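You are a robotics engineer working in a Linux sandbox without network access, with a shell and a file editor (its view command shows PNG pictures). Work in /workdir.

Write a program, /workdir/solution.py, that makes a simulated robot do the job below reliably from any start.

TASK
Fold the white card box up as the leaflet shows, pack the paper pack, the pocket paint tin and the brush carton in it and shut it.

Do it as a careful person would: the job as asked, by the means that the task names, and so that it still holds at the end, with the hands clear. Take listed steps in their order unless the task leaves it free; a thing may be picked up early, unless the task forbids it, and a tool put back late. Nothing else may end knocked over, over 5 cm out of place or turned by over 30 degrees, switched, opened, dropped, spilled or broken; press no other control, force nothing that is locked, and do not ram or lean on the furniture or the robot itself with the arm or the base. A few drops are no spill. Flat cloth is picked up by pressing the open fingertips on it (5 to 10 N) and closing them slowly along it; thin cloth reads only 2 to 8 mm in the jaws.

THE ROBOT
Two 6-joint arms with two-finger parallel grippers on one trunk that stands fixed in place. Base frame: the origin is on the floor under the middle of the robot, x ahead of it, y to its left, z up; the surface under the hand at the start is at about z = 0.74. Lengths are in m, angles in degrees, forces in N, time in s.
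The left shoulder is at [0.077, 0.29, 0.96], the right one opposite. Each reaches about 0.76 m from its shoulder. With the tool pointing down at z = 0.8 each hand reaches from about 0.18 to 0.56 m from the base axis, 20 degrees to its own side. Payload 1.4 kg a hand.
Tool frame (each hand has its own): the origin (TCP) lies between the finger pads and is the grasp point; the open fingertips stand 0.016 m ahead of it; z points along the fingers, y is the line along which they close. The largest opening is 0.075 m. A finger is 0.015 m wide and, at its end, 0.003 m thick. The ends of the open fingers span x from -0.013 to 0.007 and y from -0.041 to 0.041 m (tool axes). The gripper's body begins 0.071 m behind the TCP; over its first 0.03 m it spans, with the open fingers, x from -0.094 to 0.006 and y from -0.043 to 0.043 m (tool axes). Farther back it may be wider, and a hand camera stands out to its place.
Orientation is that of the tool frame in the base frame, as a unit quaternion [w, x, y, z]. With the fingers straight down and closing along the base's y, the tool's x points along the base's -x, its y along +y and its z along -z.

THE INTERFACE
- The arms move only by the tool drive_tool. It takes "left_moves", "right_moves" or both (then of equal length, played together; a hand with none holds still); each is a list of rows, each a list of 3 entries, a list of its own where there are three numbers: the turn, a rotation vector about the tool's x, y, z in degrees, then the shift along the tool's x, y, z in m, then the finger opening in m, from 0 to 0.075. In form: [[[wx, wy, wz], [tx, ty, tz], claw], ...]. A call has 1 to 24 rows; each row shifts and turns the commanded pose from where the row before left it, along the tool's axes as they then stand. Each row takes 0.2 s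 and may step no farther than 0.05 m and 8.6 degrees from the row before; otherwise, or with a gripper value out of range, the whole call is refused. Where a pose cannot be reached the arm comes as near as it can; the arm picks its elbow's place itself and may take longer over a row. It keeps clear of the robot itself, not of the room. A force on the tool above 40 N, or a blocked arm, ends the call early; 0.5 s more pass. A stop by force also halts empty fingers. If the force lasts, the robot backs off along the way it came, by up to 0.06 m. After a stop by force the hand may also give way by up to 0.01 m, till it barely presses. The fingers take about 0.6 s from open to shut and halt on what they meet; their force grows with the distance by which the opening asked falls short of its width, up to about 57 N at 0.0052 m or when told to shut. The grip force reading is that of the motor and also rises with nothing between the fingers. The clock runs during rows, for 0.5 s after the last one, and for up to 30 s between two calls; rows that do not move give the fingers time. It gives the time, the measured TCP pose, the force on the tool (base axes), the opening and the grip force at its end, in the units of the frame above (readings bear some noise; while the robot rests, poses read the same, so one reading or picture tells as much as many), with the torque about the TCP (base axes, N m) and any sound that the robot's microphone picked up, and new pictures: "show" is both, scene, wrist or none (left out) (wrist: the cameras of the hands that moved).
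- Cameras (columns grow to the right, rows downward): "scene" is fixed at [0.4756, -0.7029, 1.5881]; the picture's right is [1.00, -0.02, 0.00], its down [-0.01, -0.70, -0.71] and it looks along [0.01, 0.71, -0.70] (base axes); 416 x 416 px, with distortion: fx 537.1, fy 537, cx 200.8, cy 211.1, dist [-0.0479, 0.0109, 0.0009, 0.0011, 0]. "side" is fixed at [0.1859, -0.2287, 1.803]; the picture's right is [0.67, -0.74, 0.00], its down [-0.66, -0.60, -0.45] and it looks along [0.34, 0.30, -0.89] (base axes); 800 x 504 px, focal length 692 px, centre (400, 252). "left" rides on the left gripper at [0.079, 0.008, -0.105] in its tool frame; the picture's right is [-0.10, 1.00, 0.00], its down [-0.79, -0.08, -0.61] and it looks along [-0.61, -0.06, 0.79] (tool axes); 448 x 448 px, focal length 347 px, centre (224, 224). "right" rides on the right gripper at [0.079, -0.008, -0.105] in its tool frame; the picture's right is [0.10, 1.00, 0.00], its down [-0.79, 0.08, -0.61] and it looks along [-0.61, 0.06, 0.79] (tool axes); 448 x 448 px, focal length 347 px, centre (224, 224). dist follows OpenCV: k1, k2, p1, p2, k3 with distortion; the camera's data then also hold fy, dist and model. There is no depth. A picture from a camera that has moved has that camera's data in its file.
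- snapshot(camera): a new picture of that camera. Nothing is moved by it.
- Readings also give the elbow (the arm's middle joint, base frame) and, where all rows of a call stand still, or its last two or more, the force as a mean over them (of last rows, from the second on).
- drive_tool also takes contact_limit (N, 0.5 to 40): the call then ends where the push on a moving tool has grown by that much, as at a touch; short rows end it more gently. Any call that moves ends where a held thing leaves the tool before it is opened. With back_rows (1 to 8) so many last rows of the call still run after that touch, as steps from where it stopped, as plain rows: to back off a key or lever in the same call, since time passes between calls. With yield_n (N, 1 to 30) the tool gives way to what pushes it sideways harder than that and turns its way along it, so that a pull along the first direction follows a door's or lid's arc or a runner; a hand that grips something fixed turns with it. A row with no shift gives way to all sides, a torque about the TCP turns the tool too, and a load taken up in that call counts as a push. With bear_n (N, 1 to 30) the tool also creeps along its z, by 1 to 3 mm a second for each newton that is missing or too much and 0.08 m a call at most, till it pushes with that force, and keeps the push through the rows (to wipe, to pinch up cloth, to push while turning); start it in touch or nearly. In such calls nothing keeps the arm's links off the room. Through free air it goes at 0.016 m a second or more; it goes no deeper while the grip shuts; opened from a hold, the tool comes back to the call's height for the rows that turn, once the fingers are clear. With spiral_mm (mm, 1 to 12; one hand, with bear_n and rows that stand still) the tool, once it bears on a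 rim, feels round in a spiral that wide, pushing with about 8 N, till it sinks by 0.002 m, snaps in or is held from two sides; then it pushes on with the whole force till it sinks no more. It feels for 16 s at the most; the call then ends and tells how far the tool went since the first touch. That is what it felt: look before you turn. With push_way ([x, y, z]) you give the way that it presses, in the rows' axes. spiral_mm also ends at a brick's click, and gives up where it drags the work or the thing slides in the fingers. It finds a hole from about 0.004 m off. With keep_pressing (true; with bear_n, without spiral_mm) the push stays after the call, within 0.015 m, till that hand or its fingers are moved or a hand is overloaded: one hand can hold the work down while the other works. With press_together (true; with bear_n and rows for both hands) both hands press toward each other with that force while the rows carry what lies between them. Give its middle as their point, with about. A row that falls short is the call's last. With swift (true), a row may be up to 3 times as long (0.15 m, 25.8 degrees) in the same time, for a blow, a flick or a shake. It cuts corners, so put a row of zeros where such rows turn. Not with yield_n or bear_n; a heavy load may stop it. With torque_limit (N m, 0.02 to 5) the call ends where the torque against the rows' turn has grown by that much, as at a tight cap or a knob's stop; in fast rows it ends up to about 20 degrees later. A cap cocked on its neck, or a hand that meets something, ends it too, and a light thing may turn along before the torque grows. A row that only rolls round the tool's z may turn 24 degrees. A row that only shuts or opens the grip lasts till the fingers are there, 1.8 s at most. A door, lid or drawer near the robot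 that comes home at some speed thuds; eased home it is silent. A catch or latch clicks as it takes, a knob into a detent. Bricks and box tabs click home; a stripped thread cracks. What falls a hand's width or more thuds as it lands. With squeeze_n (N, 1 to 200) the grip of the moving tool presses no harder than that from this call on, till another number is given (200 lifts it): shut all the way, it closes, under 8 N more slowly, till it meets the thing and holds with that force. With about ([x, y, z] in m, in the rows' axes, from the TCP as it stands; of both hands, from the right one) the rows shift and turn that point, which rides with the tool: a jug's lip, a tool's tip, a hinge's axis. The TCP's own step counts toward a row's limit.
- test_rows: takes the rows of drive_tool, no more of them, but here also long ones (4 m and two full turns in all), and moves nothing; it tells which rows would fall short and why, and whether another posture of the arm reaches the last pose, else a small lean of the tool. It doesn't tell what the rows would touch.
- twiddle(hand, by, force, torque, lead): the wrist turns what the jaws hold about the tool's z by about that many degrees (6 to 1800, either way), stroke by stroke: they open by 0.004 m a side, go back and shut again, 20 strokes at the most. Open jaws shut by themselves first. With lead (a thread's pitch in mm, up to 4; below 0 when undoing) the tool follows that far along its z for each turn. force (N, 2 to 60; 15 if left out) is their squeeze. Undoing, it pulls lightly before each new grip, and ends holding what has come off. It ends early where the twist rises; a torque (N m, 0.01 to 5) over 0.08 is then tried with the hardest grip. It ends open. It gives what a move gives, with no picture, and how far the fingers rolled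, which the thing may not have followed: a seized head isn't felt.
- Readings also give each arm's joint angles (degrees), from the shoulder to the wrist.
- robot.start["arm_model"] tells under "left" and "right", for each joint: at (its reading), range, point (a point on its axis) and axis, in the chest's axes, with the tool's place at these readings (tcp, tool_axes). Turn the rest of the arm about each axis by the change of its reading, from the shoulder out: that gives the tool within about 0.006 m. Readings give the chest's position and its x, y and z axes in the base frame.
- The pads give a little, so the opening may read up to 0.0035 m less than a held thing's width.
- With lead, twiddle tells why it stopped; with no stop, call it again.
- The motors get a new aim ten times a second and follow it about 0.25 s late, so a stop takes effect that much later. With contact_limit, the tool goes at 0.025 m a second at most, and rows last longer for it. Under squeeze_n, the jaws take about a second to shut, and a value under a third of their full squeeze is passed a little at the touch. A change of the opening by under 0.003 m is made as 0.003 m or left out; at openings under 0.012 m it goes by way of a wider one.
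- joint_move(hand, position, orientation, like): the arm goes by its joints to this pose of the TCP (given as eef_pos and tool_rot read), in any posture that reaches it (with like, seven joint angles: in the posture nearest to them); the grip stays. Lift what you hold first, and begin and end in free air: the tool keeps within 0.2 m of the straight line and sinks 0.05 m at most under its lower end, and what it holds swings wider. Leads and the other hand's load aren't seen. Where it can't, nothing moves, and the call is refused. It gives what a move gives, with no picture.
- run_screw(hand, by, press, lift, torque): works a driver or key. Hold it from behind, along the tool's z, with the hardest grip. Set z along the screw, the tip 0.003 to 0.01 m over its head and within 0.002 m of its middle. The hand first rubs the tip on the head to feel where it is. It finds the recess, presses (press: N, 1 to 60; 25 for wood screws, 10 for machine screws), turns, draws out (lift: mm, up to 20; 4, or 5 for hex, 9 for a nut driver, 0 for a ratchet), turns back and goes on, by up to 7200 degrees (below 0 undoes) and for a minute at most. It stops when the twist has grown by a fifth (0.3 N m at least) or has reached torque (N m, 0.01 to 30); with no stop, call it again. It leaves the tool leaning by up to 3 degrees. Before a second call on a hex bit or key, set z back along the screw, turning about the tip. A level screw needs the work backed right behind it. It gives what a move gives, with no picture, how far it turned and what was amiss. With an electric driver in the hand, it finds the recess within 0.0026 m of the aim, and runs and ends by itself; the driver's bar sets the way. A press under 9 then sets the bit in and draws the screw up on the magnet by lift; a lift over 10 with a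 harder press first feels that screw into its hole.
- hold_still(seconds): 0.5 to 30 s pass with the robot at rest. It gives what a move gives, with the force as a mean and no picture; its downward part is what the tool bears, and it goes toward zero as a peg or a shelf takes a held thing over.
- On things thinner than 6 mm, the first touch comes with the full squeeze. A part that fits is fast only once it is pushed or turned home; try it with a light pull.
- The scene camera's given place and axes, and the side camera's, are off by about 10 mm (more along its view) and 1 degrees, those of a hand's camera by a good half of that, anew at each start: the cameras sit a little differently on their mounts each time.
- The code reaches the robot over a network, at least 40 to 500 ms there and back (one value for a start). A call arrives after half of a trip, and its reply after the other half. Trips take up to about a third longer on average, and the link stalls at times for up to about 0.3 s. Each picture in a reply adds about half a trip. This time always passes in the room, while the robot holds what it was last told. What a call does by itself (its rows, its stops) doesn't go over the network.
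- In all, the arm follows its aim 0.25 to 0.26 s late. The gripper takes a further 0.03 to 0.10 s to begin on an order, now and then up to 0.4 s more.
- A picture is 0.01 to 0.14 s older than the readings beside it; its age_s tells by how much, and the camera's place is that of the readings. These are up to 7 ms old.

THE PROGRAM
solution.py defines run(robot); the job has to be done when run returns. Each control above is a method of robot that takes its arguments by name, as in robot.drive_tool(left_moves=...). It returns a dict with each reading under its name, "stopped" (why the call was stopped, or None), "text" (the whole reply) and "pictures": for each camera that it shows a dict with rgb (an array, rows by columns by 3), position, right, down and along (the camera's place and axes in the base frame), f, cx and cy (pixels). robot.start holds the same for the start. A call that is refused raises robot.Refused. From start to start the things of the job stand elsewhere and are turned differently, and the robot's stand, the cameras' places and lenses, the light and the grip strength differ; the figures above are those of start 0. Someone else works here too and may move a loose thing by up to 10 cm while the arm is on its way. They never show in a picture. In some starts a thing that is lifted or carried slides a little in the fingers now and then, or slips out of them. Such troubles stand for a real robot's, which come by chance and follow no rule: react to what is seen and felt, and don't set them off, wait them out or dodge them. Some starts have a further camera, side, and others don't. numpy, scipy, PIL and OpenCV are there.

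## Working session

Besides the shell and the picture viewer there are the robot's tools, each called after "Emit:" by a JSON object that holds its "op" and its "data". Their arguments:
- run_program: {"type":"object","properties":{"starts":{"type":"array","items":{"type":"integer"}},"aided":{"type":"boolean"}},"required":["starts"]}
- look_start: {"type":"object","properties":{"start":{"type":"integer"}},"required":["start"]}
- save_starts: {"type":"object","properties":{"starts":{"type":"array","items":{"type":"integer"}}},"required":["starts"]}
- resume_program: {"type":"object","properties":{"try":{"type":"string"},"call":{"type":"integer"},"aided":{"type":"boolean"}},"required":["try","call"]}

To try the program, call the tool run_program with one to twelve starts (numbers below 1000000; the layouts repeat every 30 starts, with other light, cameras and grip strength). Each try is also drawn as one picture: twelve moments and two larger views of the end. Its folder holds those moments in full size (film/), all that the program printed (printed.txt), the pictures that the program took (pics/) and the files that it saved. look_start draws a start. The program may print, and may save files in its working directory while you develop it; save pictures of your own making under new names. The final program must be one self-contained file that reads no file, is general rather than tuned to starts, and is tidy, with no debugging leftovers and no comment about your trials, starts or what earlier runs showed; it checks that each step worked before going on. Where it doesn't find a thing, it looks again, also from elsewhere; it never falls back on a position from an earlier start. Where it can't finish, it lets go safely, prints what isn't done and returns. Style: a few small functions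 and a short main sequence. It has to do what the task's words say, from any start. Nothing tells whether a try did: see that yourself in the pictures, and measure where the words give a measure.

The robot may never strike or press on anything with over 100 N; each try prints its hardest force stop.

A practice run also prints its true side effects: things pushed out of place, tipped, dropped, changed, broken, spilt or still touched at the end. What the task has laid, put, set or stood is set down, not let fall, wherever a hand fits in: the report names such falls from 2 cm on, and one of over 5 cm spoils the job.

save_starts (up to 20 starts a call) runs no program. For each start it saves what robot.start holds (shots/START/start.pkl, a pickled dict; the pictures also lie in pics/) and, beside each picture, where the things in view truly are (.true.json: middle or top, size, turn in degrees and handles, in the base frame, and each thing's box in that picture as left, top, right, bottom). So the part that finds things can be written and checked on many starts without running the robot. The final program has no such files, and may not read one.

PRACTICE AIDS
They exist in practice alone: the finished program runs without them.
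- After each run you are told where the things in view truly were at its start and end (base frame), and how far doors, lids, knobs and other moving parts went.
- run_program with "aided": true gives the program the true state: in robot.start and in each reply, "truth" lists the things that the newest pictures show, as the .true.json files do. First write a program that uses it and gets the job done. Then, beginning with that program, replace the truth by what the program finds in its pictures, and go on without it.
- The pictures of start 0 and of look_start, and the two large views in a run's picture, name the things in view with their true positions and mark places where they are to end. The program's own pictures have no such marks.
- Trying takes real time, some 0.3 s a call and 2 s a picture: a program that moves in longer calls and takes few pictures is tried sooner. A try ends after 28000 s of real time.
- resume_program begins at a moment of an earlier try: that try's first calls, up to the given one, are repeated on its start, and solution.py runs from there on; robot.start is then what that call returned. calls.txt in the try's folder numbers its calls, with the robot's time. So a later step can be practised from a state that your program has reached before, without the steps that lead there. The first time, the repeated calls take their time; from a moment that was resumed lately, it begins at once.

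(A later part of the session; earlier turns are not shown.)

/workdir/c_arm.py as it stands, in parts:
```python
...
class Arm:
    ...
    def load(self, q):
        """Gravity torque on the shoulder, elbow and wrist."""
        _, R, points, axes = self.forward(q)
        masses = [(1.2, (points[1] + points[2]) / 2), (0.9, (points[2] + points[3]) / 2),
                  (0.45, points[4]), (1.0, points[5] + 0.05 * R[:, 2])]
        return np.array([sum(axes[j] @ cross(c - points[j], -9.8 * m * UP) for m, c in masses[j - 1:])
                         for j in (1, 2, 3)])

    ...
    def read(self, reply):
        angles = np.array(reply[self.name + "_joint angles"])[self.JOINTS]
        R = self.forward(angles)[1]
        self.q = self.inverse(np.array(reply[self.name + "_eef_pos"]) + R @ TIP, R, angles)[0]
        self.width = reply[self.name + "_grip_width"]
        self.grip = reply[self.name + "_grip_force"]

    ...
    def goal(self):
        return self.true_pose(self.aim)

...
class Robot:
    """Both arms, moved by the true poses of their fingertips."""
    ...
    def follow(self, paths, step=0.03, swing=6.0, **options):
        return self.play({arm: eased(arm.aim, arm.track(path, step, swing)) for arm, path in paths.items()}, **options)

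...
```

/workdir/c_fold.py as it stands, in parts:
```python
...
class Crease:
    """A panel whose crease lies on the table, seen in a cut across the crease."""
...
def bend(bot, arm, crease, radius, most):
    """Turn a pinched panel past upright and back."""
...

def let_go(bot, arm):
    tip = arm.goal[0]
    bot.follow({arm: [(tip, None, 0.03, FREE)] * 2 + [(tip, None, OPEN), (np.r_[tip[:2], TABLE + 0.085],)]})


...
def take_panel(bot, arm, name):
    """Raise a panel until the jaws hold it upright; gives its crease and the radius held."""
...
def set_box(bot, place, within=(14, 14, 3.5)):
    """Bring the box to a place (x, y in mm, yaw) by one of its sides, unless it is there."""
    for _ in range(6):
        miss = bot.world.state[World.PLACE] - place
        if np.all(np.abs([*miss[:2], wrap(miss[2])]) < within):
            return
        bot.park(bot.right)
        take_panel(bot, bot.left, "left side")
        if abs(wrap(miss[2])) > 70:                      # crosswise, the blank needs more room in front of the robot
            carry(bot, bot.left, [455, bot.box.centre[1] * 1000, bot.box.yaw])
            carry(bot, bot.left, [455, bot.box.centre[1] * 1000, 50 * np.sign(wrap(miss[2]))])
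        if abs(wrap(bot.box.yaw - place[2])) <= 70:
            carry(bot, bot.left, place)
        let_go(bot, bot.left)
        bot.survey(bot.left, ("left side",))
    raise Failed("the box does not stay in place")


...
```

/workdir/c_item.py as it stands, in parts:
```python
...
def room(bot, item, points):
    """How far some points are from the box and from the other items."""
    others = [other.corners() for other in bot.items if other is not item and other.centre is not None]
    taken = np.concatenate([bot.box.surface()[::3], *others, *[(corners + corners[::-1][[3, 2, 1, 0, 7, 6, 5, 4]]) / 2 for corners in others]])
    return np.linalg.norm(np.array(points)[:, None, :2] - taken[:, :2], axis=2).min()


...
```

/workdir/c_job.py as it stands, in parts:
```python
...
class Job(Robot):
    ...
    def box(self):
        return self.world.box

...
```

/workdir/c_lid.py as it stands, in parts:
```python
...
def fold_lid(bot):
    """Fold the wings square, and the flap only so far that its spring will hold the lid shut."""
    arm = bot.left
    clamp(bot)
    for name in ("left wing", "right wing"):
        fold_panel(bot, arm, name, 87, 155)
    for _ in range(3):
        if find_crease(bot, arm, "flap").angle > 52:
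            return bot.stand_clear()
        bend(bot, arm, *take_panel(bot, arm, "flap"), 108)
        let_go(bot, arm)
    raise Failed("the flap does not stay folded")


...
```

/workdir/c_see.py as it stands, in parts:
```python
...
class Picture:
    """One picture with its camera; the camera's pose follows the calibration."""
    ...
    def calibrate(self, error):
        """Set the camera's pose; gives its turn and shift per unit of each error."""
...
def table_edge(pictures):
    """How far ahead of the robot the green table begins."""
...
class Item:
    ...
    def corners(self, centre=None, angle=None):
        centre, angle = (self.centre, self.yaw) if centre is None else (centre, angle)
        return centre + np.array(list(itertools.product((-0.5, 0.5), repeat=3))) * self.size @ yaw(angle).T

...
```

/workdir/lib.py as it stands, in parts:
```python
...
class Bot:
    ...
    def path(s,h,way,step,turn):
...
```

```bash
cd /workdir && cat c_see.py; cat t_item.py; cat t_dry.py | head -80
```

```text
from c_box import *

# ---------------------------------------------------------------- pictures

APEX = np.array([[0.004, -0.0392, 0.0], [0.004, 0.0392, 0.0]])    # corners of the open fingers, from TIP


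class Picture:
    """One picture with its camera; the camera's pose follows the calibration."""

    def __init__(self, name, data, robot):
        self.name, self.rgb = name, np.asarray(data["rgb"])
        self.focal = np.array([data["f"], data.get("fy", data["f"])])
        self.middle = np.array([data["cx"], data["cy"]]) - 0.5
        self.dist = np.zeros(5) if data.get("dist") is None else np.array(data["dist"], float)
        self.given = squared([data["right"], data["down"], data["along"]]), np.array(data["position"], float)
        self.axes, self.position = self.given
        self.arm = getattr(robot, name, None)
        self.limbs = np.concatenate([arm.limbs() for arm in robot.arms if arm is not self.arm])
        logs = np.log(cv2.GaussianBlur(self.rgb.astype(np.float32), (0, 0), 0.6) + 12)
        self.white = logs.mean(2) - 1.5 * np.maximum(0, cv2.blur(logs[..., 1] - logs[..., 0], (2, 2)))
        self.hidden = np.zeros(self.white.shape, bool)
        if self.arm:
            self.q, self.load = self.arm.q, self.arm.load(self.arm.q)
            tip, R = self.arm.forward(self.q)[:2]
            self.given = self.given[0] @ R, R.T @ (self.given[1] - tip)
            self.hidden = self.gripper()

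    def gripper(self):
        """Pixels that the hand's own dark gripper covers."""
        value = cv2.blur(self.rgb.max(2), (3, 3))
        dark = (value < np.median(value[400:]) + 32).astype(np.uint8)
        dark[:135], dark[385:] = 0, 1
        _, labels = cv2.connectedComponents(cv2.morphologyEx(dark, cv2.MORPH_OPEN, np.ones((3, 3))))
        return cv2.dilate((labels == labels[-1, 0]).astype(np.uint8), np.ones((13, 13))) > 0

    def mount(self, error):
        """The camera's axes and place with their errors (a turn in degrees and a shift in mm, in its own axes)."""
        axes, position = self.given
        return turn(np.radians(error[:3])).T @ axes, position + axes.T @ error[3:] / 1000

    def calibrate(self, error):
        """Set the camera's pose; gives its turn and shift per unit of each error."""
        axes, position = self.mount(error[-6:])
        spins, shifts = np.zeros((0, 3)), np.zeros((0, 3))
        if self.arm:
            tip, R, points, joints = self.arm.forward(self.q + self.arm.bend(self.load, error))
            axes, position = axes @ R.T, tip + R @ position
            rates = np.radians(np.r_[np.eye(6), np.eye(6), np.eye(6)[1:4] * self.load[:, None]])
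            spins, shifts = rates @ joints, rates @ cross(joints, position - points)
        self.axes, self.position = axes, position
        return np.r_[spins, np.radians(axes), np.zeros((3, 3))], np.r_[shifts, np.zeros((3, 3)), axes / 1000]

    def project(self, points):
        local = (points - self.position) @ self.axes.T
        flat = np.clip(local[..., :2] / np.maximum(local[..., 2:], 0.01), -2, 2)
        (k1, k2, p1, p2, k3), x, y = self.dist, flat[..., 0], flat[..., 1]
        r2 = x * x + y * y
        flat = flat * (1 + r2 * (k1 + r2 * (k2 + r2 * k3)))[..., None] + np.stack(
            [2 * p1 * x * y + p2 * (r2 + 2 * x * x), p1 * (r2 + 2 * y * y) + 2 * p2 * x * y], axis=-1)
        return flat * self.focal + self.middle

    def slopes(self, points):
        """Pixels per metre that the points move."""
        return np.stack([self.project(points + 1e-4 * e) - self.project(points - 1e-4 * e)
                         for e in np.eye(3)], axis=-1) / 2e-4

    def sees(self, points):
        """Which points lie in the picture and behind no arm."""
        pixels = np.rint(self.project(points)).astype(int)
        rays = points - self.position
        depth = np.linalg.norm(rays, axis=1)
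        seen = np.all((pixels > 3) & (pixels < np.array(self.white.shape[::-1]) - 4), axis=1)
        seen &= rays @ self.axes[2] > 0.6 * depth
        seen[seen] = ~self.hidden[pixels[seen, 1], pixels[seen, 0]]
        balls = self.limbs[:, :3] - self.position
        along = (rays / depth[:, None]) @ balls.T
        blocked = (np.sum(balls ** 2, axis=1) - along ** 2 < self.limbs[:, 3] ** 2) & (along > 0)
        return seen & ~np.any(blocked & (along < depth[:, None] + 0.02), axis=1)

    def from_above(self, low, high, height, cell):
        """A level grid between two corners, the logarithms of the colours on it, and where they are seen."""
        grid = np.stack(np.meshgrid(np.arange(low[0], high[0], cell), np.arange(low[1], high[1], cell), [height],
                                    indexing="ij"), axis=-1)[:, :, 0]
        view = cv2.remap(self.rgb, self.project(grid).astype(np.float32), None, cv2.INTER_LINEAR)
        return grid, np.log(view + np.float32(12)), np.array([self.sees(row) for row in grid])

    def gradient(self, blur):
        """Directions of the picture's edges, of unit length where they are distinct."""
        smooth = cv2.GaussianBlur(self.white, (0, 0), blur)
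        slope = np.dstack([cv2.Sobel(smooth, -1, 1, 0), cv2.Sobel(smooth, -1, 0, 1)]) / 8
        size = np.linalg.norm(slope, axis=2, keepdims=True)
        return slope / np.maximum(size, 0.1 / blur) * ~self.hidden[..., None]

    def normals(self, points, along):
        """Pixels of edge points, and the edges' outward normals there."""
        pixels = self.project(points)
        tangent = self.project(points + 1e-4 * along) - pixels
        return pixels, tangent[:, ::-1] * [-1, 1] / np.linalg.norm(tangent, axis=1, keepdims=True)

    def nearest_edges(self, pixels, normals, free, reach):
        """How far along its normal each point has an edge, and whether it has one."""
        steps = np.arange(-reach - 1.5, reach + 1.6, 0.5)
        values = 0
        for side in (-1.2, 0, 1.2):
            spots = (pixels + side * normals[:, ::-1] * [1, -1])[:, None] + steps[:, None] * normals[:, None]
            values = values + map_coordinates(self.white, [spots[..., 1], spots[..., 0]], order=1, mode="nearest") / 3
        values = np.exp(values)
        drop = (values[:, :-4] - values[:, 4:]) / values.max(1, keepdims=True)
        drop, steps = np.where(free[:, None], drop, np.abs(drop)), steps[2:-2]
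        peaks = (drop[:, 1:-1] >= drop[:, :-2]) & (drop[:, 1:-1] > drop[:, 2:])
        best = np.argmax(peaks * np.minimum(drop[:, 1:-1], 0.3 + 0.1 * drop[:, 1:-1])
                         * np.exp(-0.5 * (steps[1:-1] / reach) ** 2), axis=1)
        rows = np.arange(len(best))
        a, b, c = drop[rows, best], drop[rows, best + 1], drop[rows, best + 2]
        offsets = steps[best + 1] + 0.25 * (a - c) / np.minimum(a - 2 * b + c, -1e-9)
        return offsets, peaks[rows, best] & (b > 0.05)


def lookup(image, pixels):
    size = np.array(image.shape[1::-1])
    cells = np.clip(np.rint(pixels).astype(int), 0, size - 1)
    return image[cells[..., 1], cells[..., 0]] * np.all((pixels >= 0) & (pixels < size), axis=-1)[..., None]


def fingertips(pictures):
    """Pixels of the two open fingertips, from pictures with changing backgrounds."""
    value = np.max([cv2.blur(picture.rgb.max(2), (2, 2), anchor=(0, 0)) for picture in pictures], axis=0).astype(float)
    tips = []
    for first in (80, 260):
        window = value[135:265, first:first + 115]
        dark = np.percentile(window[-20:], 5)
        level = dark + 0.45 * (np.percentile(window[:70], 30) - dark)
        _, labels = cv2.connectedComponents((window < level).astype(np.uint8))
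        rows, columns = np.nonzero(labels == np.bincount(labels[-1], labels[-1] > 0).argmax())
        tips.append([first + 0.5 + columns[rows < rows.min() + 4].mean(), 135 + np.sort(rows)[2]])
    return np.array(tips)


# ---------------------------------------------------------------- estimation

class World:
    """Kalman filter over the errors of arms and cameras, the place of the box and its crease angles."""

    PARTS = {"left": slice(0, 21), "right": slice(21, 42), "scene": slice(42, 48), "side": slice(48, 54)}
    PLACE, ANGLES = slice(54, 57), slice(57, 57 + len(NAMES))

    def __init__(self, robot):
        self.robot = robot
        fixed = [0.8, 0.8, 0.8, 8, 8, 15]
        spread = np.r_[Arm.SPREAD, Arm.SPREAD, fixed, fixed, 30, 30, 5, np.full(len(NAMES), 0.01)]
        self.state, self.cover = np.zeros(len(spread)), np.diag(spread ** 2)
        self.publish(self.state)

    def publish(self, state):
        self.state = state
        self.box = Box(state[self.PLACE], state[self.ANGLES])
        for arm in self.robot.arms:
            arm.error = state[self.PARTS[arm.name]]

    def reset(self, indices, values, spread):
        """Forget what is known about some numbers of the state."""
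        indices, state = np.arange(len(self.state))[indices], self.state.copy()
        self.cover[indices, :] = self.cover[:, indices] = 0
        self.cover[indices, indices], state[indices] = np.square(spread), values
        self.publish(state)

    def loosen(self, distance, degrees):
        """The box may have slid, and its folds may have shifted."""
        spread = np.zeros(len(self.state))
        spread[self.PLACE], spread[self.ANGLES] = (distance, distance, degrees), 1.5 * (self.box.angles > 8)
        self.cover = self.cover + np.diag(spread ** 2)

    def expect(self, name, angle, spread=4.0):
        self.reset([self.ANGLES.start + NAMES.index(name)], angle, spread)

    def linearise(self, picture, state, unsure=()):
        """Visible edge points of the box in a picture, and how their pixels change with the state."""
        box, part = Box(state[self.PLACE], state[self.ANGLES]), self.PARTS[picture.name]
        spins, shifts = picture.calibrate(state[part])
        points, along, owners, free = box.edges(picture, unsure)
        motion = np.zeros((len(points), len(state), 3))
        motion[:, part] = -shifts - cross(spins[None], (points - picture.position)[:, None])
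        motion[:, self.ANGLES] = np.radians(cross(box.hinges[None], points[:, None] - box.pivots))
        motion[:, self.ANGLES] *= BLANK.carries.T[owners][..., None]
        motion[:, self.PLACE] = np.eye(3) / 1000
        motion[:, self.PLACE.stop - 1] = motion[:, self.ANGLES.start]
        depth = np.linalg.norm(points - picture.position, axis=1)
        noise = np.hypot(1.8, 0.0012 * picture.focal[0] / depth) * np.where(free, 1.0, 1.5)
        return (*picture.normals(points, along), free, noise, picture.slopes(points) @ motion.transpose(0, 2, 1))

    def search(self, picture, unsure):
        """The state that fits best on a coarse grid over the three least certain directions."""
        pixels, normals, free, _, J = (part[::2] for part in self.linearise(picture, self.state, unsure))
        root = np.linalg.cholesky(self.cover)
        _, sizes, ways = np.linalg.svd(J.reshape(-1, len(root)) @ root / np.sqrt(len(pixels)), full_matrices=False)
        if sizes[0] < 2:
            return self.state
        pitch = max(2.0, np.prod(sizes[:3]) ** (1 / 3) / 3.5)
        grid = np.stack(np.meshgrid(*[np.arange(-int(3 * size / pitch), int(3 * size / pitch) + 1) * pitch / size
                                      for size in sizes[:3]]), axis=-1).reshape(-1, 3)
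        grid = grid[np.sum(grid ** 2, axis=1) < 10]
        moves = root @ ways[:3].T
        match = -np.sum(lookup(picture.gradient(0.7 * pitch), pixels + np.einsum("nik,gk->gni", J @ moves, grid))
                        * normals, axis=-1)
        score = np.where(free, match * np.abs(match), 0.4 * match ** 2).sum(1) - 0.5 * np.sum(grid ** 2, axis=1)
        return self.state + moves @ grid[np.argmax(score)]

    def observe(self, picture, unsure=()):
        """Fit the box's edges to a picture; gives the share of its outline that was found."""
        if picture.arm:
            first = self.PARTS[picture.name].start
            self.reset(slice(first + 6, first + 12), 0.0, Arm.SPREAD[6:12])
        if len(self.linearise(picture, self.state, unsure)[0]) < 25:
            return 0.0
        state, known = self.search(picture, unsure), np.linalg.inv(self.cover)
        for reach in (12, 8, 6, 4, 3, 2.5):
            reach *= 1.0 if picture.arm else 0.6
            pixels, normals, free, noise, J = self.linearise(picture, state, unsure)
            offsets, found = picture.nearest_edges(pixels, normals, free, reach)
            J, step = np.einsum("ni,nik->nk", normals, J), np.zeros(len(state))
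            for _ in range(4):
                misses = np.where(found, offsets, 99) - J @ step
                weights = found / (noise * (1 + (misses / (0.3 * reach + 0.3)) ** 2)) ** 2
                total = known + J.T @ (J * weights[:, None])
                step = np.linalg.solve(total, J.T @ (weights * offsets * found) + known @ (self.state - state))
            state = state + step
        share = np.sum(free & (np.abs(misses) < 1.5)) / max(np.sum(free), 15)
        surprise = (state - self.state) @ known @ (state - self.state)
        if share > 0.4 and surprise < 80:
            self.cover = np.linalg.inv(total)
            self.cover = (self.cover + self.cover.T) / 2
            self.publish(state)
            return share
        return 0.0

    def relocate(self, pictures, unsure):
        """Fit the box's place, searching farther afield until the pictures agree with it."""
        state, cover, fits = self.state, self.cover, []
        for (*slid, turned), order in itertools.product(((7, 1.5, 0), (20, 5, 0), (45, 10, 0), (45, 8, 25), (45, 8, -25)), (1, -1)):
            self.cover = cover.copy()
            self.publish(state + turned * (np.arange(len(state)) == self.PLACE.stop - 1))
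            self.loosen(*slid)
            shares = [self.observe(picture, unsure) for picture in pictures[::order]][::order]
            fits.append((self.match(pictures, [{}], unsure)[0] + 10 * shares[0], -len(fits), self.state, self.cover, shares))
            if max(fits)[4][0] > (0.75 if len(fits) < 6 else 0.55) and min(max(fits)[4]) > 0.45:
                break
        _, _, state, self.cover, shares = max(fits)
        self.publish(state)
        return shares

    def match(self, pictures, choices, unsure=()):
        """How well the pictures agree with each choice of crease angles."""
        scores = np.zeros(len(choices))
        for picture in pictures:
            picture.calibrate(self.state[self.PARTS[picture.name]])
            gradient = picture.gradient(2.2 if picture.arm else 1.2)
            for k, choice in enumerate(choices):
                box = Box(self.state[self.PLACE], [choice.get(name, self.box[name]) for name in NAMES])
                points, along, _, free = box.edges(picture, unsure)
                if len(points):
                    pixels, normals = picture.normals(points, along)
                    fit = -np.sum(lookup(gradient, pixels) * normals, axis=1)
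                    scores[k] += np.where(free, np.maximum(fit, 0) ** 2 - 0.4, 0.6 * (fit ** 2 - 0.12)).sum()
        return scores

    def scan(self, pictures, name):
        """Find the angle of a crease, trusting the pictures more than what was expected."""
        index, angles = self.ANGLES.start + NAMES.index(name), np.r_[0:54:3, 54:122:1.5]
        surprise = (angles - self.state[index]) ** 2 / (self.cover[index, index] + 1)
        scores = self.match(pictures, [{name: angle} for angle in angles]) - 4 * np.log1p(surprise / 4)
        self.expect(name, angles[np.argmax(scores)], 3.0)

    def observe_fingertips(self, pictures):
        """Tie a hand's camera to its fingertips."""
        picture, seen = pictures[0], fingertips(pictures)
        last = self.PARTS[picture.name].stop

        def pixels(error):
            picture.axes, picture.position = picture.mount(error)
            return picture.project(APEX).ravel()

        error = self.state[last - 6:last]
        H = np.zeros((4, len(self.state)))
        H[:, last - 6:last] = np.array([(pixels(error + 0.01 * e) - pixels(error)) / 0.01 for e in np.eye(6)]).T
        gain = self.cover @ H.T @ np.linalg.inv(H @ self.cover @ H.T + 0.5 * np.eye(4))
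        self.cover = self.cover - gain @ H @ self.cover
        self.publish(self.state + gain @ (seen.ravel() - pixels(error)))

    def find_blank(self, pictures):
        """Look for the flat blank all over the table."""
        cell, half = 0.004, 82
        grid = np.stack(np.meshgrid(np.arange(-0.1, 1.0, cell), np.arange(-0.55, 0.8, cell), [TABLE + CARD],
                                    indexing="ij"), axis=-1)[:, :, 0]
        slopes = []
        for picture in pictures:
            picture.calibrate(self.state[self.PARTS[picture.name]])
            view = cv2.remap(picture.white, picture.project(grid).astype(np.float32), None, cv2.INTER_LINEAR)
            view = cv2.GaussianBlur(view, (0, 0), 1.3)
            slope = np.dstack([cv2.Sobel(view, -1, 0, 1), cv2.Sobel(view, -1, 1, 0)]) / 8
            slope /= np.maximum(np.linalg.norm(slope, axis=2, keepdims=True), 0.06)
            slopes.append(slope * picture.sees(grid.reshape(-1, 3)).reshape(grid.shape[:2])[..., None])
        outer = BLANK.panel_at(BLANK.points + 0.006 * BLANK.normals) < 0
        best = (-np.inf,)
        for angle in range(-180, 180, 3):
            cells = np.rint(BLANK.points[outer] @ yaw(angle)[:2].T / cell).astype(int) + half
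            pattern = np.zeros((2 * half + 1, 2 * half + 1, 2), np.float32)
            np.add.at(pattern, tuple(cells.T), -BLANK.normals[outer] @ yaw(angle)[:2].T)
            scores = [cv2.matchTemplate(slope, pattern, cv2.TM_CCORR) for slope in slopes]
            score = sum(0.2 * s + 0.8 * cv2.dilate(s, np.ones((7, 7))) for s in scores)
            i, j = np.unravel_index(score.argmax(), score.shape)
            best = max(best, (score[i, j], *1000 * grid[i + half, j + half, :2], angle))
        self.reset(self.PLACE, best[1:], [20, 20, 3])
        return sum(self.observe(picture) for picture in pictures) > 0


def table_edge(pictures):
    """How far ahead of the robot the green table begins."""
    greens = []
    for picture in pictures:
        grid, view, seen = picture.from_above((0.25, -0.15), (0.42, 0.6), TABLE, 0.004)
        greens.append(np.percentile((view @ [-1.5, 2, -0.5]) * seen, 90, axis=1))
    green = np.max([green / max(green.max(), 0.1) for green in greens], axis=0)
    return grid[np.argmax(green > 0.55), 0, 0]


class Item:
    """One of the coloured blocks that go into the box."""

    def __init__(self, name, size, colour, slot):
        self.name, self.size, self.slot = name, np.array(size) / 1000, slot
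        self.colour = unit(np.log(colour) - np.log(colour).mean())
        self.centre, self.yaw = None, 0.0

    def corners(self, centre=None, angle=None):
        centre, angle = (self.centre, self.yaw) if centre is None else (centre, angle)
        return centre + np.array(list(itertools.product((-0.5, 0.5), repeat=3))) * self.size @ yaw(angle).T

    def blobs(self, view, seen):
        """Outlines of the patches that have the item's colour, with or without glare on them."""
        light = view.mean(2)
        chroma = view - light[..., None]
        tint = chroma @ self.colour - 0.8 * np.linalg.norm(cross(chroma, self.colour), axis=2)
        light -= np.median(light[seen])
        masks = [tint > level for level in (0.07, 0.12, 0.2, 0.3, 0.42)] + [(tint > 0.12) | (light > level) for level in (0.15, 0.3)]
        for mask in masks:
            mask = cv2.morphologyEx((mask & seen).astype(np.uint8), cv2.MORPH_CLOSE, np.ones((3, 3)))
            for outline in cv2.findContours(mask, cv2.RETR_LIST, cv2.CHAIN_APPROX_SIMPLE)[0]:
                if cv2.contourArea(outline, True) < -150:
                    inside = cv2.fillPoly(np.zeros_like(mask), [outline], 1) > 0
                    if np.mean(tint[inside] > 0.12) > 0.08:
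                        yield outline[:, 0, ::-1]

    def find(self, picture, low=(0.18, -0.42), high=(0.86, 0.6), floor=TABLE):
        """Look for the item between two corners, lying at a height; True if it was found."""
        height, cell, fits = floor + self.size[2] / 2, 0.0015 if picture.arm else 0.002, []
        _, view, seen = picture.from_above(low, high, height, cell)
        for outline in self.blobs(view, seen) if seen.any() else ():
            middle, sides, angle = cv2.minAreaRect(outline)
            centre, angle = np.r_[low[:2] + cell * np.array(middle), height], angle + 90 * (sides[0] < sides[1])
            rays = self.corners(centre, angle) - picture.position
            shape = ((picture.position + rays * (height - picture.position[2]) / rays[:, 2:] - centre) @ yaw(angle))[:, :2]
            area = cv2.contourArea(cv2.convexHull((shape / cell).astype(np.float32)))
            misfit = (np.abs(np.ptp(shape, axis=0) - cell * (np.sort(sides)[::-1] + 0.5)).sum()
                      + 0.05 * abs(1 - cv2.contourArea(outline) / area))
            fits.append((misfit, len(fits), centre - yaw(angle)[:, :2] @ (shape.max(0) + shape.min(0)) / 2, angle))
        self.misfit = min(fits)[0] if fits else 1  # dev
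        if not fits or min(fits)[0] > (0.022 if picture.arm else 0.035):
            return False
        self.centre, self.yaw = min(fits)[2:]
        return True
from c_see import *
import pickle,time
class K: pass
LAY=pickle.load(open('lay.pkl','rb'))
IT=[Item("paper pack",(88,55,16),(235,135,60),0),Item("tin",(95,45,18),(50,125,120),0),Item("brush",(110,24,17),(105,60,130),0)]
for s in range(30):
    k=K();k.start=pickle.load(open(f'shots/{s}/start.pkl','rb'))
    bot=Robot(k);o=[];t0=time.time();prof=0
    for n in('side','scene','right'):
        p=Picture(n,k.start['pictures'][n],bot);p.calibrate(np.zeros(21 if p.arm else 6));row=[]
        if not p.arm: xs,pr=table_edge(p);row.append('%3.0f'%(1000*(xs[pr.argmax()]-LAY[s]['xe'])))
        for it,t in zip(IT,LAY[s]['items']):
            vis=p.sees(it.corners(np.array(t['centre']),t['yaw'])).mean()
            if it.find(p): row.append('%3.0f/%2.0f/%2.0f'%(1000*np.linalg.norm(it.centre-t['centre']),abs((it.yaw-t['yaw']+90)%180-90),1000*it.misfit))
            else: row.append('  MISS %2.0f'%min(99,1000*it.misfit) if vis==1 else '        -')
        o.append(' '.join(row))
    print('%2d'%s,' | '.join(o),'%.0fs'%(time.time()-t0))
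"""ideal dry run: reach, arm clearance and body guard"""
import sys,pickle,io,contextlib as C
import c_main as M,c_fold,c_lid,c_item,c_roll,dev
from c_main import *
from x_hull import hull,clearance,hand_points
for n in('status','check','prised','item','lid_state','save'): setattr(dev,n,lambda *a,**k:None)
LOG=[];dev.say=lambda *a:LOG.append('limit %s %s'%(a[1],a[3])) if a[0]=='at limit' and a[3]>0.002 else None
class L:
    start=pickle.load(open('shots/18/start.pkl','rb'));Refused=KeyError
    def hold_still(s,**k):pass
class Dry(Job):
    def play(s,tracks,holding=False,**o):
        for k in range(max(map(len,tracks.values()))):
            for a,t in tracks.items():
                a.aim,a.opening,a.push=t[min(k,len(t)-1)];a.q=a.aim;a.width=max(a.opening,s.thick if a is s.left else s.thick+0.005*(s.thick<0.01))
            s.rows+=1
            if k%3: continue
            s.gap=min(s.gap,clearance(*[hull(a,a.q) for a in s.arms]))
            for a in tracks:
                p=hand_points(*a.pose,a.opening);p=p[p[:,2]<0.85]
                if len(p): s.near=min(s.near,p[:,0].min())
        return True
    def survey(s,arm,names=()):
        for n in names:
            if n!='top' and s.box[n]<25: s.world.expect(n,s.box[n]+15*(s.box[n]>2))
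    def picture(s,n): return None
c_lid.lid_angle=lambda *a:152
def trial(place,verbose=True):
    bot=Dry(L());bot.place=np.array(place,float);bot.thick=0.003;bot.clicks=2;bot.rows=0;bot.gap=bot.near=9
    bot.world.reset(World.PLACE,place,1);bot.stand_clear();out=[]
    steps=[*[(n[0]+'S',fold_panel,bot.left,n,78,145) for n in("right side","left side")],*[(n[0]+n.split()[1][0]+'E',fold_ear,f"{n} ear",a) for n,a in(("left back",92),("right back",92),("right front",86),("left front",86))],("inner",fold_inner),("roll",fold_front),("lid",fold_lid),("shut",shut)]
    for name,f,*a in steps:
        bot.gap=bot.near=9;LOG.clear();e=''
        try: f(bot,*a)
        except Failed as x:
            import traceback;e='FAIL '+str(x)+' @'+'>'.join(t.name for t in traceback.extract_tb(x.__traceback__)[1:4]);bot.stand_clear()
        if e or LOG or bot.gap<0.022 or bot.near<0.18: out.append('%s[%s gap%.0f x%.0f %s]'%(name,e,1000*bot.gap,1000*bot.near,max(LOG,default='')))
    print(place,bot.rows,*out,flush=True)
if __name__=='__main__':
    for a in sys.argv[1:]: trial(eval(a))
```

```bash
cd /workdir && cat > t_edge.py <<'E'
from c_see import *
import pickle
class K: pass
LAY=pickle.load(open('lay.pkl','rb'))
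o=[]
for s in range(30):
    k=K();k.start=pickle.load(open(f'shots/{s}/start.pkl','rb'))
    bot=Robot(k);P=[]
    for n in('side','scene'):
        if n in k.start['pictures']:
            p=Picture(n,k.start['pictures'][n],bot);p.calibrate(np.zeros(6));P.append(p)
    o.append('%d:%.0f>%.0f/%.0f%s'%(s,1000*LAY[s]['xe'],1000*table_edge(P),1000*table_edge(P[-1:]),'' if len(P)>1 else '*'))
print(' '.join(o))
E
python3 t_edge.py & (time python3 t_dry.py 400,185,-1 414,214,2.5 386,214,-4.5 414,186,-4.5 386,186,2.5 439,214,2.5 439,214,-4.5 439,186,2.5 400,170,-1 )2>&1 | tail -20; wait
```

```text
0:332>322/322 1:228>250/250 2:316>314/402 3:232>250/250 4:192>250/250 5:236>250/270 6:184>250/250 7:244>250/250 8:232>250/302 9:240>250/250 10:236>250/250 11:244>250/250 12:188>250/250 13:292>290/290 14:332>322/346 15:288>286/290 16:236>250/250 17:284>338/346 18:232>250/250 19:184>250/250 20:336>326/326 21:288>282/282 22:336>326/326 23:232>250/250 24:340>330/342 25:340>342/342 26:236>250/250 27:344>346/346 28:240>250/250 29:240>250/250
(400, 185, -1) 2372 rfE[ gap15 x218 ] lfE[ gap20 x262 ] roll[ gap-5 x218 ]
(414, 214, 2.5) 2392 rfE[ gap15 x246 ] lfE[ gap21 x284 ] roll[ gap-5 x237 ]
(386, 214, -4.5) 2392 rfE[ gap15 x190 ] lfE[ gap15 x235 ] roll[ gap-3 x196 ] lid[ gap90 x169 ] shut[ gap62 x169 ]
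(414, 186, -4.5) 2380 rfE[ gap15 x218 ] lfE[ gap18 x263 ] roll[ gap-4 x224 ]
(386, 186, 2.5) 2369 rfE[ gap15 x218 ] lfE[ gap20 x256 ] roll[ gap-5 x209 ] lid[ gap95 x178 ] shut[ gap62 x178 ]
(439, 214, 2.5) 2399 rfE[ gap15 x271 ] roll[ gap-5 x262 ]
(439, 214, -4.5) 2217 rfE[ gap15 x243 ] lfE[ gap19 x288 ] roll[ gap-4 x249 ] shut[FAIL the left hand cannot get there @shut>raise_lid>travel gap44 x222 ]
(439, 186, 2.5) 2383 rfE[ gap15 x271 ] lfE[ gap19 x309 ] roll[ gap-5 x262 ]
(400, 170, -1) 2365 rfE[ gap15 x218 ] lfE[ gap20 x262 ] roll[ gap-5 x218 ]

real	0m30.455s
user	0m30.345s
sys	0m0.060s
```

```bash
cd /workdir && python3 - <<'E'
s=open('c_item.py').read()
s=s.replace("(corners + corners[::-1][[3, 2, 1, 0, 7, 6, 5, 4]]) / 2","(corners[:4] + corners[4:]) / 2")
open('c_item.py','w').write(s)
E
cat > mk.sh <<'E'
#!/bin/bash
# usage: mk.sh "dev statements"
cat > /workdir/solution.py <<F
import sys
sys.path.insert(0,'/workdir')
import dev
$1
from c_main import run
F
E
chmod +x mk.sh; ./mk.sh ""; cat solution.py; ls runs | tail -3
```

```text
import sys
sys.path.insert(0,'/workdir')
import dev

from c_main import run
088_start18
089_start18
090_start18
```

Emit:
{"op": "run_program", "data": {"starts": [18,1], "aided": true}}

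```text
start 18: the program ran to its end; ended at 402 s after 270 calls; force stops 0; side effects: none; picture: runs/091_start18/film.png
truly, at the start (base frame, m): white card box middle [0.425, 0.082, 0.741], turned 0.0 degrees; paper pack middle [0.293, -0.107, 0.748], turned 147.0 degrees; white card box inside top [0.425, 0.083, 0.743], turned 0.0 degrees; pocket paint tin middle [0.311, -0.221, 0.749], turned -162.0 degrees; brush carton middle [0.585, -0.137, 0.748], turned -134.0 degrees; white card box left side middle [0.313, 0.081, 0.741], turned to 0.0 degrees (shut 90.0, open 0.0); white card box left back ear middle [0.313, 0.182, 0.741], turned to 0.0 degrees (shut 90.0, open 0.0); white card box left front ear middle [0.313, -0.021, 0.741], turned to -0.0 degrees (shut 90.0, open 0.0); white card box back wall middle [0.424, 0.183, 0.741], turned to -0.0 degrees (shut 90.0, open 0.0); white card box front wall middle [0.425, -0.02, 0.741], turned to -0.0 degrees (shut 90.0, open 0.0); white card box wall top middle [0.425, -0.049, 0.741], turned to -0.0 degrees (shut 90.0, open 0.0); white card box left lid wing middle [0.323, 0.283, 0.741], turned to 0.0 degrees (shut 90.0, open 0.0); white card box inner wall middle [0.425, -0.077, 0.741], turned to -0.0 degrees (shut 90.0, open 0.0); white card box lid middle [0.424, 0.28, 0.741], turned to 0.0 degrees (shut 90.0, open 0.0); white card box right side middle [0.536, 0.082, 0.741], turned to 0.0 degrees (shut 90.0, open 0.0); white card box right back ear middle [0.536, 0.183, 0.741], turned to 0.0 degrees (shut 90.0, open 0.0)
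truly, at the end (base frame, m): white card box middle [0.437, 0.195, 0.742], turned -2.0 degrees; paper pack middle [0.293, -0.107, 0.748], turned 147.0 degrees; white card box inside top [0.437, 0.197, 0.743], turned -2.0 degrees; pocket paint tin middle [0.311, -0.221, 0.749], turned -162.0 degrees; brush carton middle [0.585, -0.137, 0.748], turned -134.0 degrees; white card box left lid wing middle [0.344, 0.4, 0.742], turned to 0.1 degrees (shut 90.0, open 0.0); white card box left back ear middle [0.339, 0.3, 0.761], turned to -0.1 degrees (shut 90.0, open 0.0); white card box lid flap middle [0.448, 0.485, 0.742], turned to 0.0 degrees (shut 90.0, open 0.0); brass thumb nut middle [0.319, 0.7, 0.746], turned -90.0 degrees; white card box lid middle [0.444, 0.393, 0.741], turned to 0.0 degrees (shut 90.0, open 0.0); white page block middle [0.484, 0.666, 0.801], turned 0.0 degrees; white card box back wall middle [0.441, 0.297, 0.742], turned to -0.0 degrees (shut 90.0, open 0.0); white card box left side middle [0.335, 0.199, 0.761], turned to 50.6 degrees (shut 90.0, open 0.0); brass thumb nut middle [0.319, 0.76, 0.746], turned -90.0 degrees; blue divider middle [0.49, 0.711, 0.801], turned 0.0 degrees; white card box right lid wing middle [0.546, 0.393, 0.742], turned to 0.9 degrees (shut 90.0, open 0.0)
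truly, parts that move: white card box left side turns from 90 (shut) to 0 (open) degrees: 0 at the start, 0 to 87.9 on the way, 50.6 at the end; white card box left back ear turns from 90 (shut) to 0 (open) degrees: 0 at the start, -0.1 to 0 on the way, -0.1 at the end; white card box left front ear turns from 90 (shut) to 0 (open) degrees: -0 at the start, -0.1 to -0 on the way, -0.1 at the end; white card box back wall turns from 90 (shut) to 0 (open) degrees: -0 at the start, -0.1 to 0.3 on the way, -0 at the end; white card box front wall turns from 90 (shut) to 0 (open) degrees: -0 at the start, -0 to 0.1 on the way, -0 at the end; white card box wall top turns from 90 (shut) to 0 (open) degrees: -0 at the start, -0 to -0 on the way, -0 at the end; white card box left lid wing turns from 90 (shut) to 0 (open) degrees: 0 at the start, 0 to 0.1 on the way, 0.1 at the end; white card box inner wall turns from 90 (shut) to 0 (open) degrees: -0 at the start, -0 to -0 on the way, 0 at the end

start 1: the program ran to its end; ended at 406 s after 258 calls; force stops 0; side effects: none; picture: runs/091_start1/film.png
truly, at the start (base frame, m): white card box middle [0.436, 0.172, 0.741], turned 2.0 degrees; paper pack middle [0.46, -0.147, 0.748], turned -83.0 degrees; white card box inside top [0.436, 0.174, 0.743], turned 2.0 degrees; pocket paint tin middle [0.348, -0.154, 0.749], turned -93.0 degrees; brush carton middle [0.58, -0.144, 0.748], turned 17.0 degrees; white card box left side middle [0.325, 0.169, 0.741], turned to 0.0 degrees (shut 90.0, open 0.0); white card box left back ear middle [0.321, 0.27, 0.741], turned to 0.0 degrees (shut 90.0, open 0.0); white card box back wall middle [0.433, 0.274, 0.741], turned to -0.0 degrees (shut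 90.0, open 0.0); white card box left front ear middle [0.328, 0.066, 0.741], turned to -0.0 degrees (shut 90.0, open 0.0); white card box front wall middle [0.439, 0.071, 0.741], turned to -0.0 degrees (shut 90.0, open 0.0); white card box wall top middle [0.44, 0.042, 0.741], turned to -0.0 degrees (shut 90.0, open 0.0); white card box left lid wing middle [0.329, 0.37, 0.741], turned to 0.0 degrees (shut 90.0, open 0.0); white card box inner wall middle [0.441, 0.014, 0.741], turned to -0.0 degrees (shut 90.0, open 0.0); white card box right side middle [0.548, 0.176, 0.741], turned to 0.0 degrees (shut 90.0, open 0.0); white card box lid middle [0.43, 0.37, 0.741], turned to 0.0 degrees (shut 90.0, open 0.0); white card box right back ear middle [0.544, 0.277, 0.741], turned to 0.0 degrees (shut 90.0, open 0.0)
truly, at the end (base frame, m): white card box middle [0.431, 0.204, 0.742], turned 0.0 degrees; paper pack middle [0.46, -0.147, 0.748], turned -83.0 degrees; white card box inside top [0.431, 0.206, 0.743], turned 0.0 degrees; pocket paint tin middle [0.348, -0.154, 0.749], turned -93.0 degrees; brush carton middle [0.58, -0.144, 0.748], turned 17.0 degrees; white card box left lid wing middle [0.331, 0.406, 0.742], turned to 0.1 degrees (shut 90.0, open 0.0); white card box left back ear middle [0.329, 0.306, 0.761], turned to -0.0 degrees (shut 90.0, open 0.0); white card box lid flap middle [0.433, 0.494, 0.742], turned to 0.0 degrees (shut 90.0, open 0.0); white card box lid middle [0.432, 0.402, 0.741], turned to 0.0 degrees (shut 90.0, open 0.0); white card box back wall middle [0.431, 0.306, 0.742], turned to -0.0 degrees (shut 90.0, open 0.0); white card box left side middle [0.328, 0.205, 0.761], turned to 50.5 degrees (shut 90.0, open 0.0); white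 page block middle [0.484, 0.666, 0.801], turned 0.0 degrees; blue divider middle [0.49, 0.711, 0.801], turned 0.0 degrees; white card box right lid wing middle [0.533, 0.405, 0.742], turned to 0.9 degrees (shut 90.0, open 0.0); slotted block middle [0.484, 0.71, 0.753], turned -90.0 degrees; brown page block middle [0.484, 0.754, 0.801], turned 0.0 degrees
truly, parts that move: white card box left side turns from 90 (shut) to 0 (open) degrees: 0 at the start, 0 to 87.9 on the way, 50.5 at the end; white card box left back ear turns from 90 (shut) to 0 (open) degrees: 0 at the start, 0 to 0 on the way, -0 at the end; white card box back wall turns from 90 (shut) to 0 (open) degrees: -0 at the start, -0.8 to 0.2 on the way, -0 at the end; white card box left front ear turns from 90 (shut) to 0 (open) degrees: -0 at the start, -0.1 to -0 on the way, -0.1 at the end; white card box front wall turns from 90 (shut) to 0 (open) degrees: -0 at the start, -0 to 0.5 on the way, 0 at the end; white card box wall top turns from 90 (shut) to 0 (open) degrees: -0 at the start, -0 to 0.1 on the way, -0 at the end; white card box left lid wing turns from 90 (shut) to 0 (open) degrees: 0 at the start, 0 to 0.1 on the way, 0.1 at the end; white card box inner wall turns from 90 (shut) to 0 (open) degrees: -0 at the start, -0 to 0.1 on the way, 0 at the end
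```

```bash
cd /workdir; cat runs/091_start18/log.txt | head -90; echo; head -50 runs/091_start1/log.txt
```

```text
== find the blank t=0 real=0 saved at 0
8 see at 417 79 0  | 8 3 -0 t0
10 see at 414 81 0  | 11 1 -0 t0
12 see at 414 81 0  | 11 1 -0 t0
14 see at 414 81 -0  | 11 1 0 t0
   edge 0.25 [400. 200.  -1.]
== make room for folding t=27 real=20 saved at 14
17 see L 1/0 at 412 82 -0  | 13 0 0 t0
  prise 65/68 gf15 z0 lean 33 g58/46 gf8 [45.7] guess 19
26 see L 19/19 at 411 81 -0  | 13 -0 0 t0
  prise 66/67 gf10 z0 lean 30 g55/42 gf9 [67.0] guess 33
35 see L 31/30 at 410 81 -0  | 13 0 0 t0
38 pinched 21 gf7 l(-82,31,31)F(-0,1,-2)g4 L=83 | 21 -2 0 t1
39 carried l(-93,149,31)F(1,1,-6)g4  | 11 115 -1 t1
42 see L 46/47 at 423 198 -0  | 14 -1 0 t0
46 see L 46/47 at 423 197 0  | 14 0 -0 t0
49 pinched 30 gf42 l(-84,30,21)F(-1,1,3)g2 L=87 | 18 -1 -0 t2
50 carried l(-103,33,21)F(-0,1,2)g2  | -2 1 -0 t2
53 see L 49/49 at 418 198 -0  | 16 1 0 t0
56 see at 419 199 0  | 15 0 -0 t0
58 see at 420 200 0  | 14 -1 -0 t0
60 see at 420 200 0  | 14 -1 -0 t0
62 see at 420 200 0  | 14 -1 -0 t0
== fold the right side t=127 real=108 saved at 74
77 see L 48/49 at 421 200 0  | 13 -1 -0 t0
80 pinched 30 gf55 l(-85,28,22)F(-1,1,3)g2  | 15 -3 -0 t2
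81 carried l(-101,30,22)F(0,0,0)g2  | -2 -4 -1 t2
84 see L 49/50 at 419 198 -1  | 13 -2 -0 t0
87 see L 49/50 at 419 198 -1  | 13 -2 -0 t0
90 pinched 30 gf52 l(-84,29,22)F(-0,1,2)g2  | 17 -3 -0 t2
91 carried l(-101,30,23)F(-0,1,2)g2  | 1 -2 -1 t2
94 see L 50/50 at 419 197 -1  | 14 -2 -0 t0
97 see L 50/50 at 419 197 -1  | 14 -2 -0 t0
100 pinched 30 gf55 l(-85,29,23)F(-0,0,2)g2  | 17 -3 -0 t3
101 carried l(-101,31,22)F(-0,1,2)g2  | 0 -2 -1 t2
104 see L 50/50 at 417 197 -1  | 15 -2 -0 t0
107 see L 50/50 at 417 197 -1  | 15 -2 -0 t0
110 pinched 30 gf55 l(-84,29,22)F(-0,0,2)g2  | 18 -3 -0 t2
111 carried l(-99,30,22)F(-0,1,3)g2  | 4 -3 -1 t2
114 see L 50/50 at 420 196 -1  | 15 -1 -0 t0
117 see L 50/50 at 420 196 -1  | 15 -1 -0 t0
120 pinched 30 gf55 l(-84,28,23)F(-0,0,1)g2  | 19 -3 -0 t3
121 carried l(-102,32,22)F(-0,1,2)g2  | -0 -1 -1 t2
124 see L 50/50 at 419 197 -1  | 15 -2 -1 t0
127 see L 50/50 at 419 197 -1  | 15 -2 -1 t0
130 pinched 30 gf54 l(-84,29,23)F(-1,1,2)g2  | 18 -3 0 t2
131 carried l(-102,30,22)F(-0,1,2)g2  | 1 -2 -1 t1
134 see L 50/50 at 418 197 -1  | 15 -2 -1 t0
Trouble: the box does not stay in place
140 see at 418 197 -1  | 15 -2 -1 t0
143 see L 50/50 at 418 196 -1  | 15 -1 -1 t0
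146 pinched 30 gf56 l(-84,29,24)F(0,-0,-3)g2  | 18 -2 0 t2
147 carried l(-99,31,22)F(0,-0,-3)g2  | 3 -0 -1 t2
150 see L 50/50 at 418 197 -1  | 16 -1 -1 t0
153 see L 50/50 at 418 197 -1  | 16 -1 -1 t0
156 pinched 30 gf55 l(-83,30,23)F(0,-0,-1)g2  | 21 -2 0 t3
157 carried l(-100,32,22)F(0,-0,-1)g2  | 3 -1 -1 t3
160 see L 50/50 at 418 197 -1  | 17 -2 -1 t0
163 see L 50/50 at 418 197 -1  | 17 -2 -1 t0
166 pinched 30 gf55 l(-84,30,23)F(-0,-0,-0)g2  | 21 -3 0 t3
167 carried l(-100,33,23)F(0,-1,-3)g2  | 4 -1 -1 t3
170 see L 50/50 at 417 197 -1  | 17 -1 -1 t0
173 see L 50/50 at 417 197 -1  | 17 -1 -1 t0
176 pinched 30 gf55 l(-84,30,23)F(-0,-1,-2)g2  | 21 -3 0 t2
177 carried l(-99,32,23)F(-0,-0,-1)g2  | 5 -2 -1 t2
180 see L 50/50 at 419 196 -1  | 17 -1 -1 t0
183 see L 50/50 at 419 196 -1  | 17 -1 -1 t0
186 pinched 30 gf55 l(-84,30,22)F(-0,-0,-1)g2  | 20 -3 -0 t2
187 carried l(-101,32,22)F(0,-0,-2)g2  | 3 -2 -1 t2
190 see L 50/50 at 417 196 -1  | 18 -2 -1 t0
193 see L 50/50 at 417 195 -1  | 18 -1 -1 t0
196 pinched 30 gf56 l(-84,30,21)F(-1,-0,-1)g2  | 22 -3 -1 t2
197 carried l(-99,33,22)F(-0,-0,-1)g2  | 6 -0 -1 t2
200 see L 50/51 at 419 197 -1  | 18 -2 -1 t0
Trouble: the box does not stay in place
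206 see at 419 197 -1  | 18 -2 -1 t0
209 see L 50/51 at 419 197 -1  | 18 -2 -1 t0
212 pinched 30 gf55 l(-84,29,22)F(-0,-0,-3)g2  | 21 -3 -1 t2
213 carried l(-101,31,22)F(-0,-0,-3)g2  | 3 0 -1 t2
216 see L 50/51 at 417 198 -1  | 18 -1 -1 t0
219 see L 50/51 at 417 198 -1  | 18 -1 -1 t0
222 pinched 30 gf55 l(-84,30,22)F(-0,-0,-1)g2  | 22 -2 -1 t3
223 carried l(-99,31,22)F(-0,-1,-2)g2  | 6 -1 0 t3
226 see L 50/51 at 418 198 -1  | 19 -1 -0 t0
229 see L 50/51 at 418 198 -1  | 19 -1 -0 t0
232 pinched 30 gf55 l(-83,30,23)F(-1,-0,-1)g2  | 23 -3 -0 t2
233 carried l(-100,31,23)F(0,-1,-3)g2  | 6 -1 -1 t2
236 see L 50/51 at 418 198 -1  | 19 -1 -1 t0
239 see L 50/51 at 418 198 -1  | 19 -1 -1 t0
242 pinched 30 gf55 l(-85,30,22)F(-0,-0,-1)g2  | 22 -3 -1 t2

== find the blank t=0 real=0 saved at 0
8 see at 433 168 1  | 3 4 1 t0
10 see at 436 170 1  | 0 2 1 t0
12 see at 438 170 1  | -2 2 1 t0
14 see at 439 171 1  | -3 1 1 t0
   edge 0.25 [400. 200.  -1.]
== make room for folding t=27 real=20 saved at 14
17 see L -0/0 at 440 170 1  | -4 2 1 t0
  prise 63/68 gf15 z-1 lean 34 g58/44 gf7 [45.9] guess 19
26 see L 19/19 at 440 169 1  | -4 3 1 t0
  prise 63/67 gf10 z1 lean 31 g55/40 gf7 [65.0] guess 34
35 see L 29/30 at 441 168 1  | -4 4 1 t0
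38 pinched 20 gf21 l(-84,26,33)F(-0,1,3)g2 L=88 | -1 -1 1 t1
39 carried l(-121,61,32)F(-0,1,4)g2  | -39 31 -0 t1
42 see L 48/49 at 419 197 1  | -2 3 0 t0
45 see at 417 196 1  | 0 4 0 t0
47 see at 417 195 0  | 0 5 1 t0
49 see at 416 195 0  | 1 5 1 t0
51 see at 416 195 0  | 1 5 1 t0
== fold the right side t=113 real=90 saved at 62
65 see L 48/49 at 416 194 0  | 1 6 1 t0
68 pinched 30 gf6 l(-85,27,22)F(-0,1,1)g3 L=84 | 3 5 1 t2
69 carried l(-99,34,22)F(-0,1,2)g3  | -12 11 -0 t2
72 see L 48/49 at 417 200 -1  | 1 6 1 t0
75 see L 49/49 at 417 200 -1  | 1 6 1 t0
78 pinched 30 gf51 l(-83,30,21)F(-0,1,1)g2 L=87 | 6 6 1 t2
79 carried l(-100,30,20)F(-0,-0,-3)g2  | -11 6 1 t2
82 see L 49/50 at 418 201 -0  | 2 6 0 t0
85 see L 49/50 at 418 200 -0  | 2 7 0 t0
88 pinched 30 gf51 l(-85,29,21)F(-0,1,3)g2  | 4 5 1 t1
89 carried l(-99,29,22)F(-0,-1,-3)g2  | -10 5 0 t2
92 see L 50/50 at 418 199 -1  | 3 6 1 t0
95 see L 50/50 at 419 199 -1  | 2 6 1 t0
98 pinched 30 gf51 l(-85,30,21)F(-1,1,3)g2  | 4 5 1 t3
99 carried l(-101,31,22)F(-0,-0,-1)g2  | -13 6 1 t3
102 see L 50/50 at 416 199 -1  | 3 6 1 t0
105 see L 50/50 at 416 199 -1  | 3 6 1 t0
108 pinched 30 gf51 l(-83,31,22)F(-0,1,1)g2  | 7 6 1 t3
109 carried l(-97,31,22)F(0,-1,-5)g2  | -7 7 1 t3
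112 see L 50/50 at 417 200 -0  | 4 6 0 t0
115 see L 50/50 at 417 200 -0  | 4 6 0 t0
118 pinched 30 gf51 l(-84,30,22)F(-0,0,2)g2  | 7 5 0 t3
119 carried l(-98,29,22)F(-0,-1,-4)g2  | -7 6 0 t3
122 see L 50/50 at 420 199 -1  | 4 7 1 t0
Trouble: the box does not stay in place
128 see at 420 200 -0  | 4 6 0 t0
131 see L 50/50 at 420 199 -1  | 4 7 1 t0
134 pinched 30 gf51 l(-84,31,22)F(-0,1,1)g2  | 7 5 1 t3
135 carried l(-102,33,21)F(-0,0,-1)g2  | -12 6 1 t2
138 see L 50/50 at 417 199 -0  | 5 6 0 t0
```

```bash
cd /workdir && python3 - <<'E'
s=open('c_fold.py').read()
s=s.replace('''def let_go(bot, arm):
    tip = arm.goal[0]
    bot.follow({arm: [(tip, None, 0.03, FREE)] * 2 + [(tip, None, OPEN), (np.r_[tip[:2], TABLE + 0.085],)]})
''','''def let_go(bot, arm, crease):
    """Open the jaws and go along with the panel as it springs back, so that it does not shove the box."""
    rest = np.clip(sum(bot.box[name] for name in crease.creases), 50, 90)
    tip = arm.goal[0] + crease.out * (arm.goal[0][2] - TABLE) / np.tan(np.radians(rest))
    bot.follow({arm: [(tip, None, 0.03, FREE)] * 2 + [(tip, None, OPEN), (np.r_[tip[:2], TABLE + 0.085],)]})
''')
s=s.replace("let_go(bot, arm)\n","let_go(bot, arm, crease)\n")
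s=s.replace('''        take_panel(bot, bot.left, "left side")''','''        crease, _ = take_panel(bot, bot.left, "left side")''').replace("let_go(bot, bot.left)","let_go(bot, bot.left, Crease(bot.box, crease.name))")
open('c_fold.py','w').write(s)
s=open('c_lid.py').read()
s=s.replace('''        bend(bot, arm, *take_panel(bot, arm, "flap"), 108)
        let_go(bot, arm)''','''        crease, radius = take_panel(bot, arm, "flap")
        bend(bot, arm, crease, radius, 108)
        let_go(bot, arm, crease)''')
open('c_lid.py','w').write(s)
E
grep -n "let_go" c_*.py
```

```text
c_fold.py:167:def let_go(bot, arm, crease):
c_fold.py:193:            let_go(bot, arm, crease)
c_fold.py:214:            let_go(bot, arm, crease)
c_fold.py:247:        let_go(bot, bot.left, Crease(bot.box, crease.name))
c_fold.py:323:        let_go(bot, arm, crease)
c_lid.py:70:        let_go(bot, arm, crease)
```

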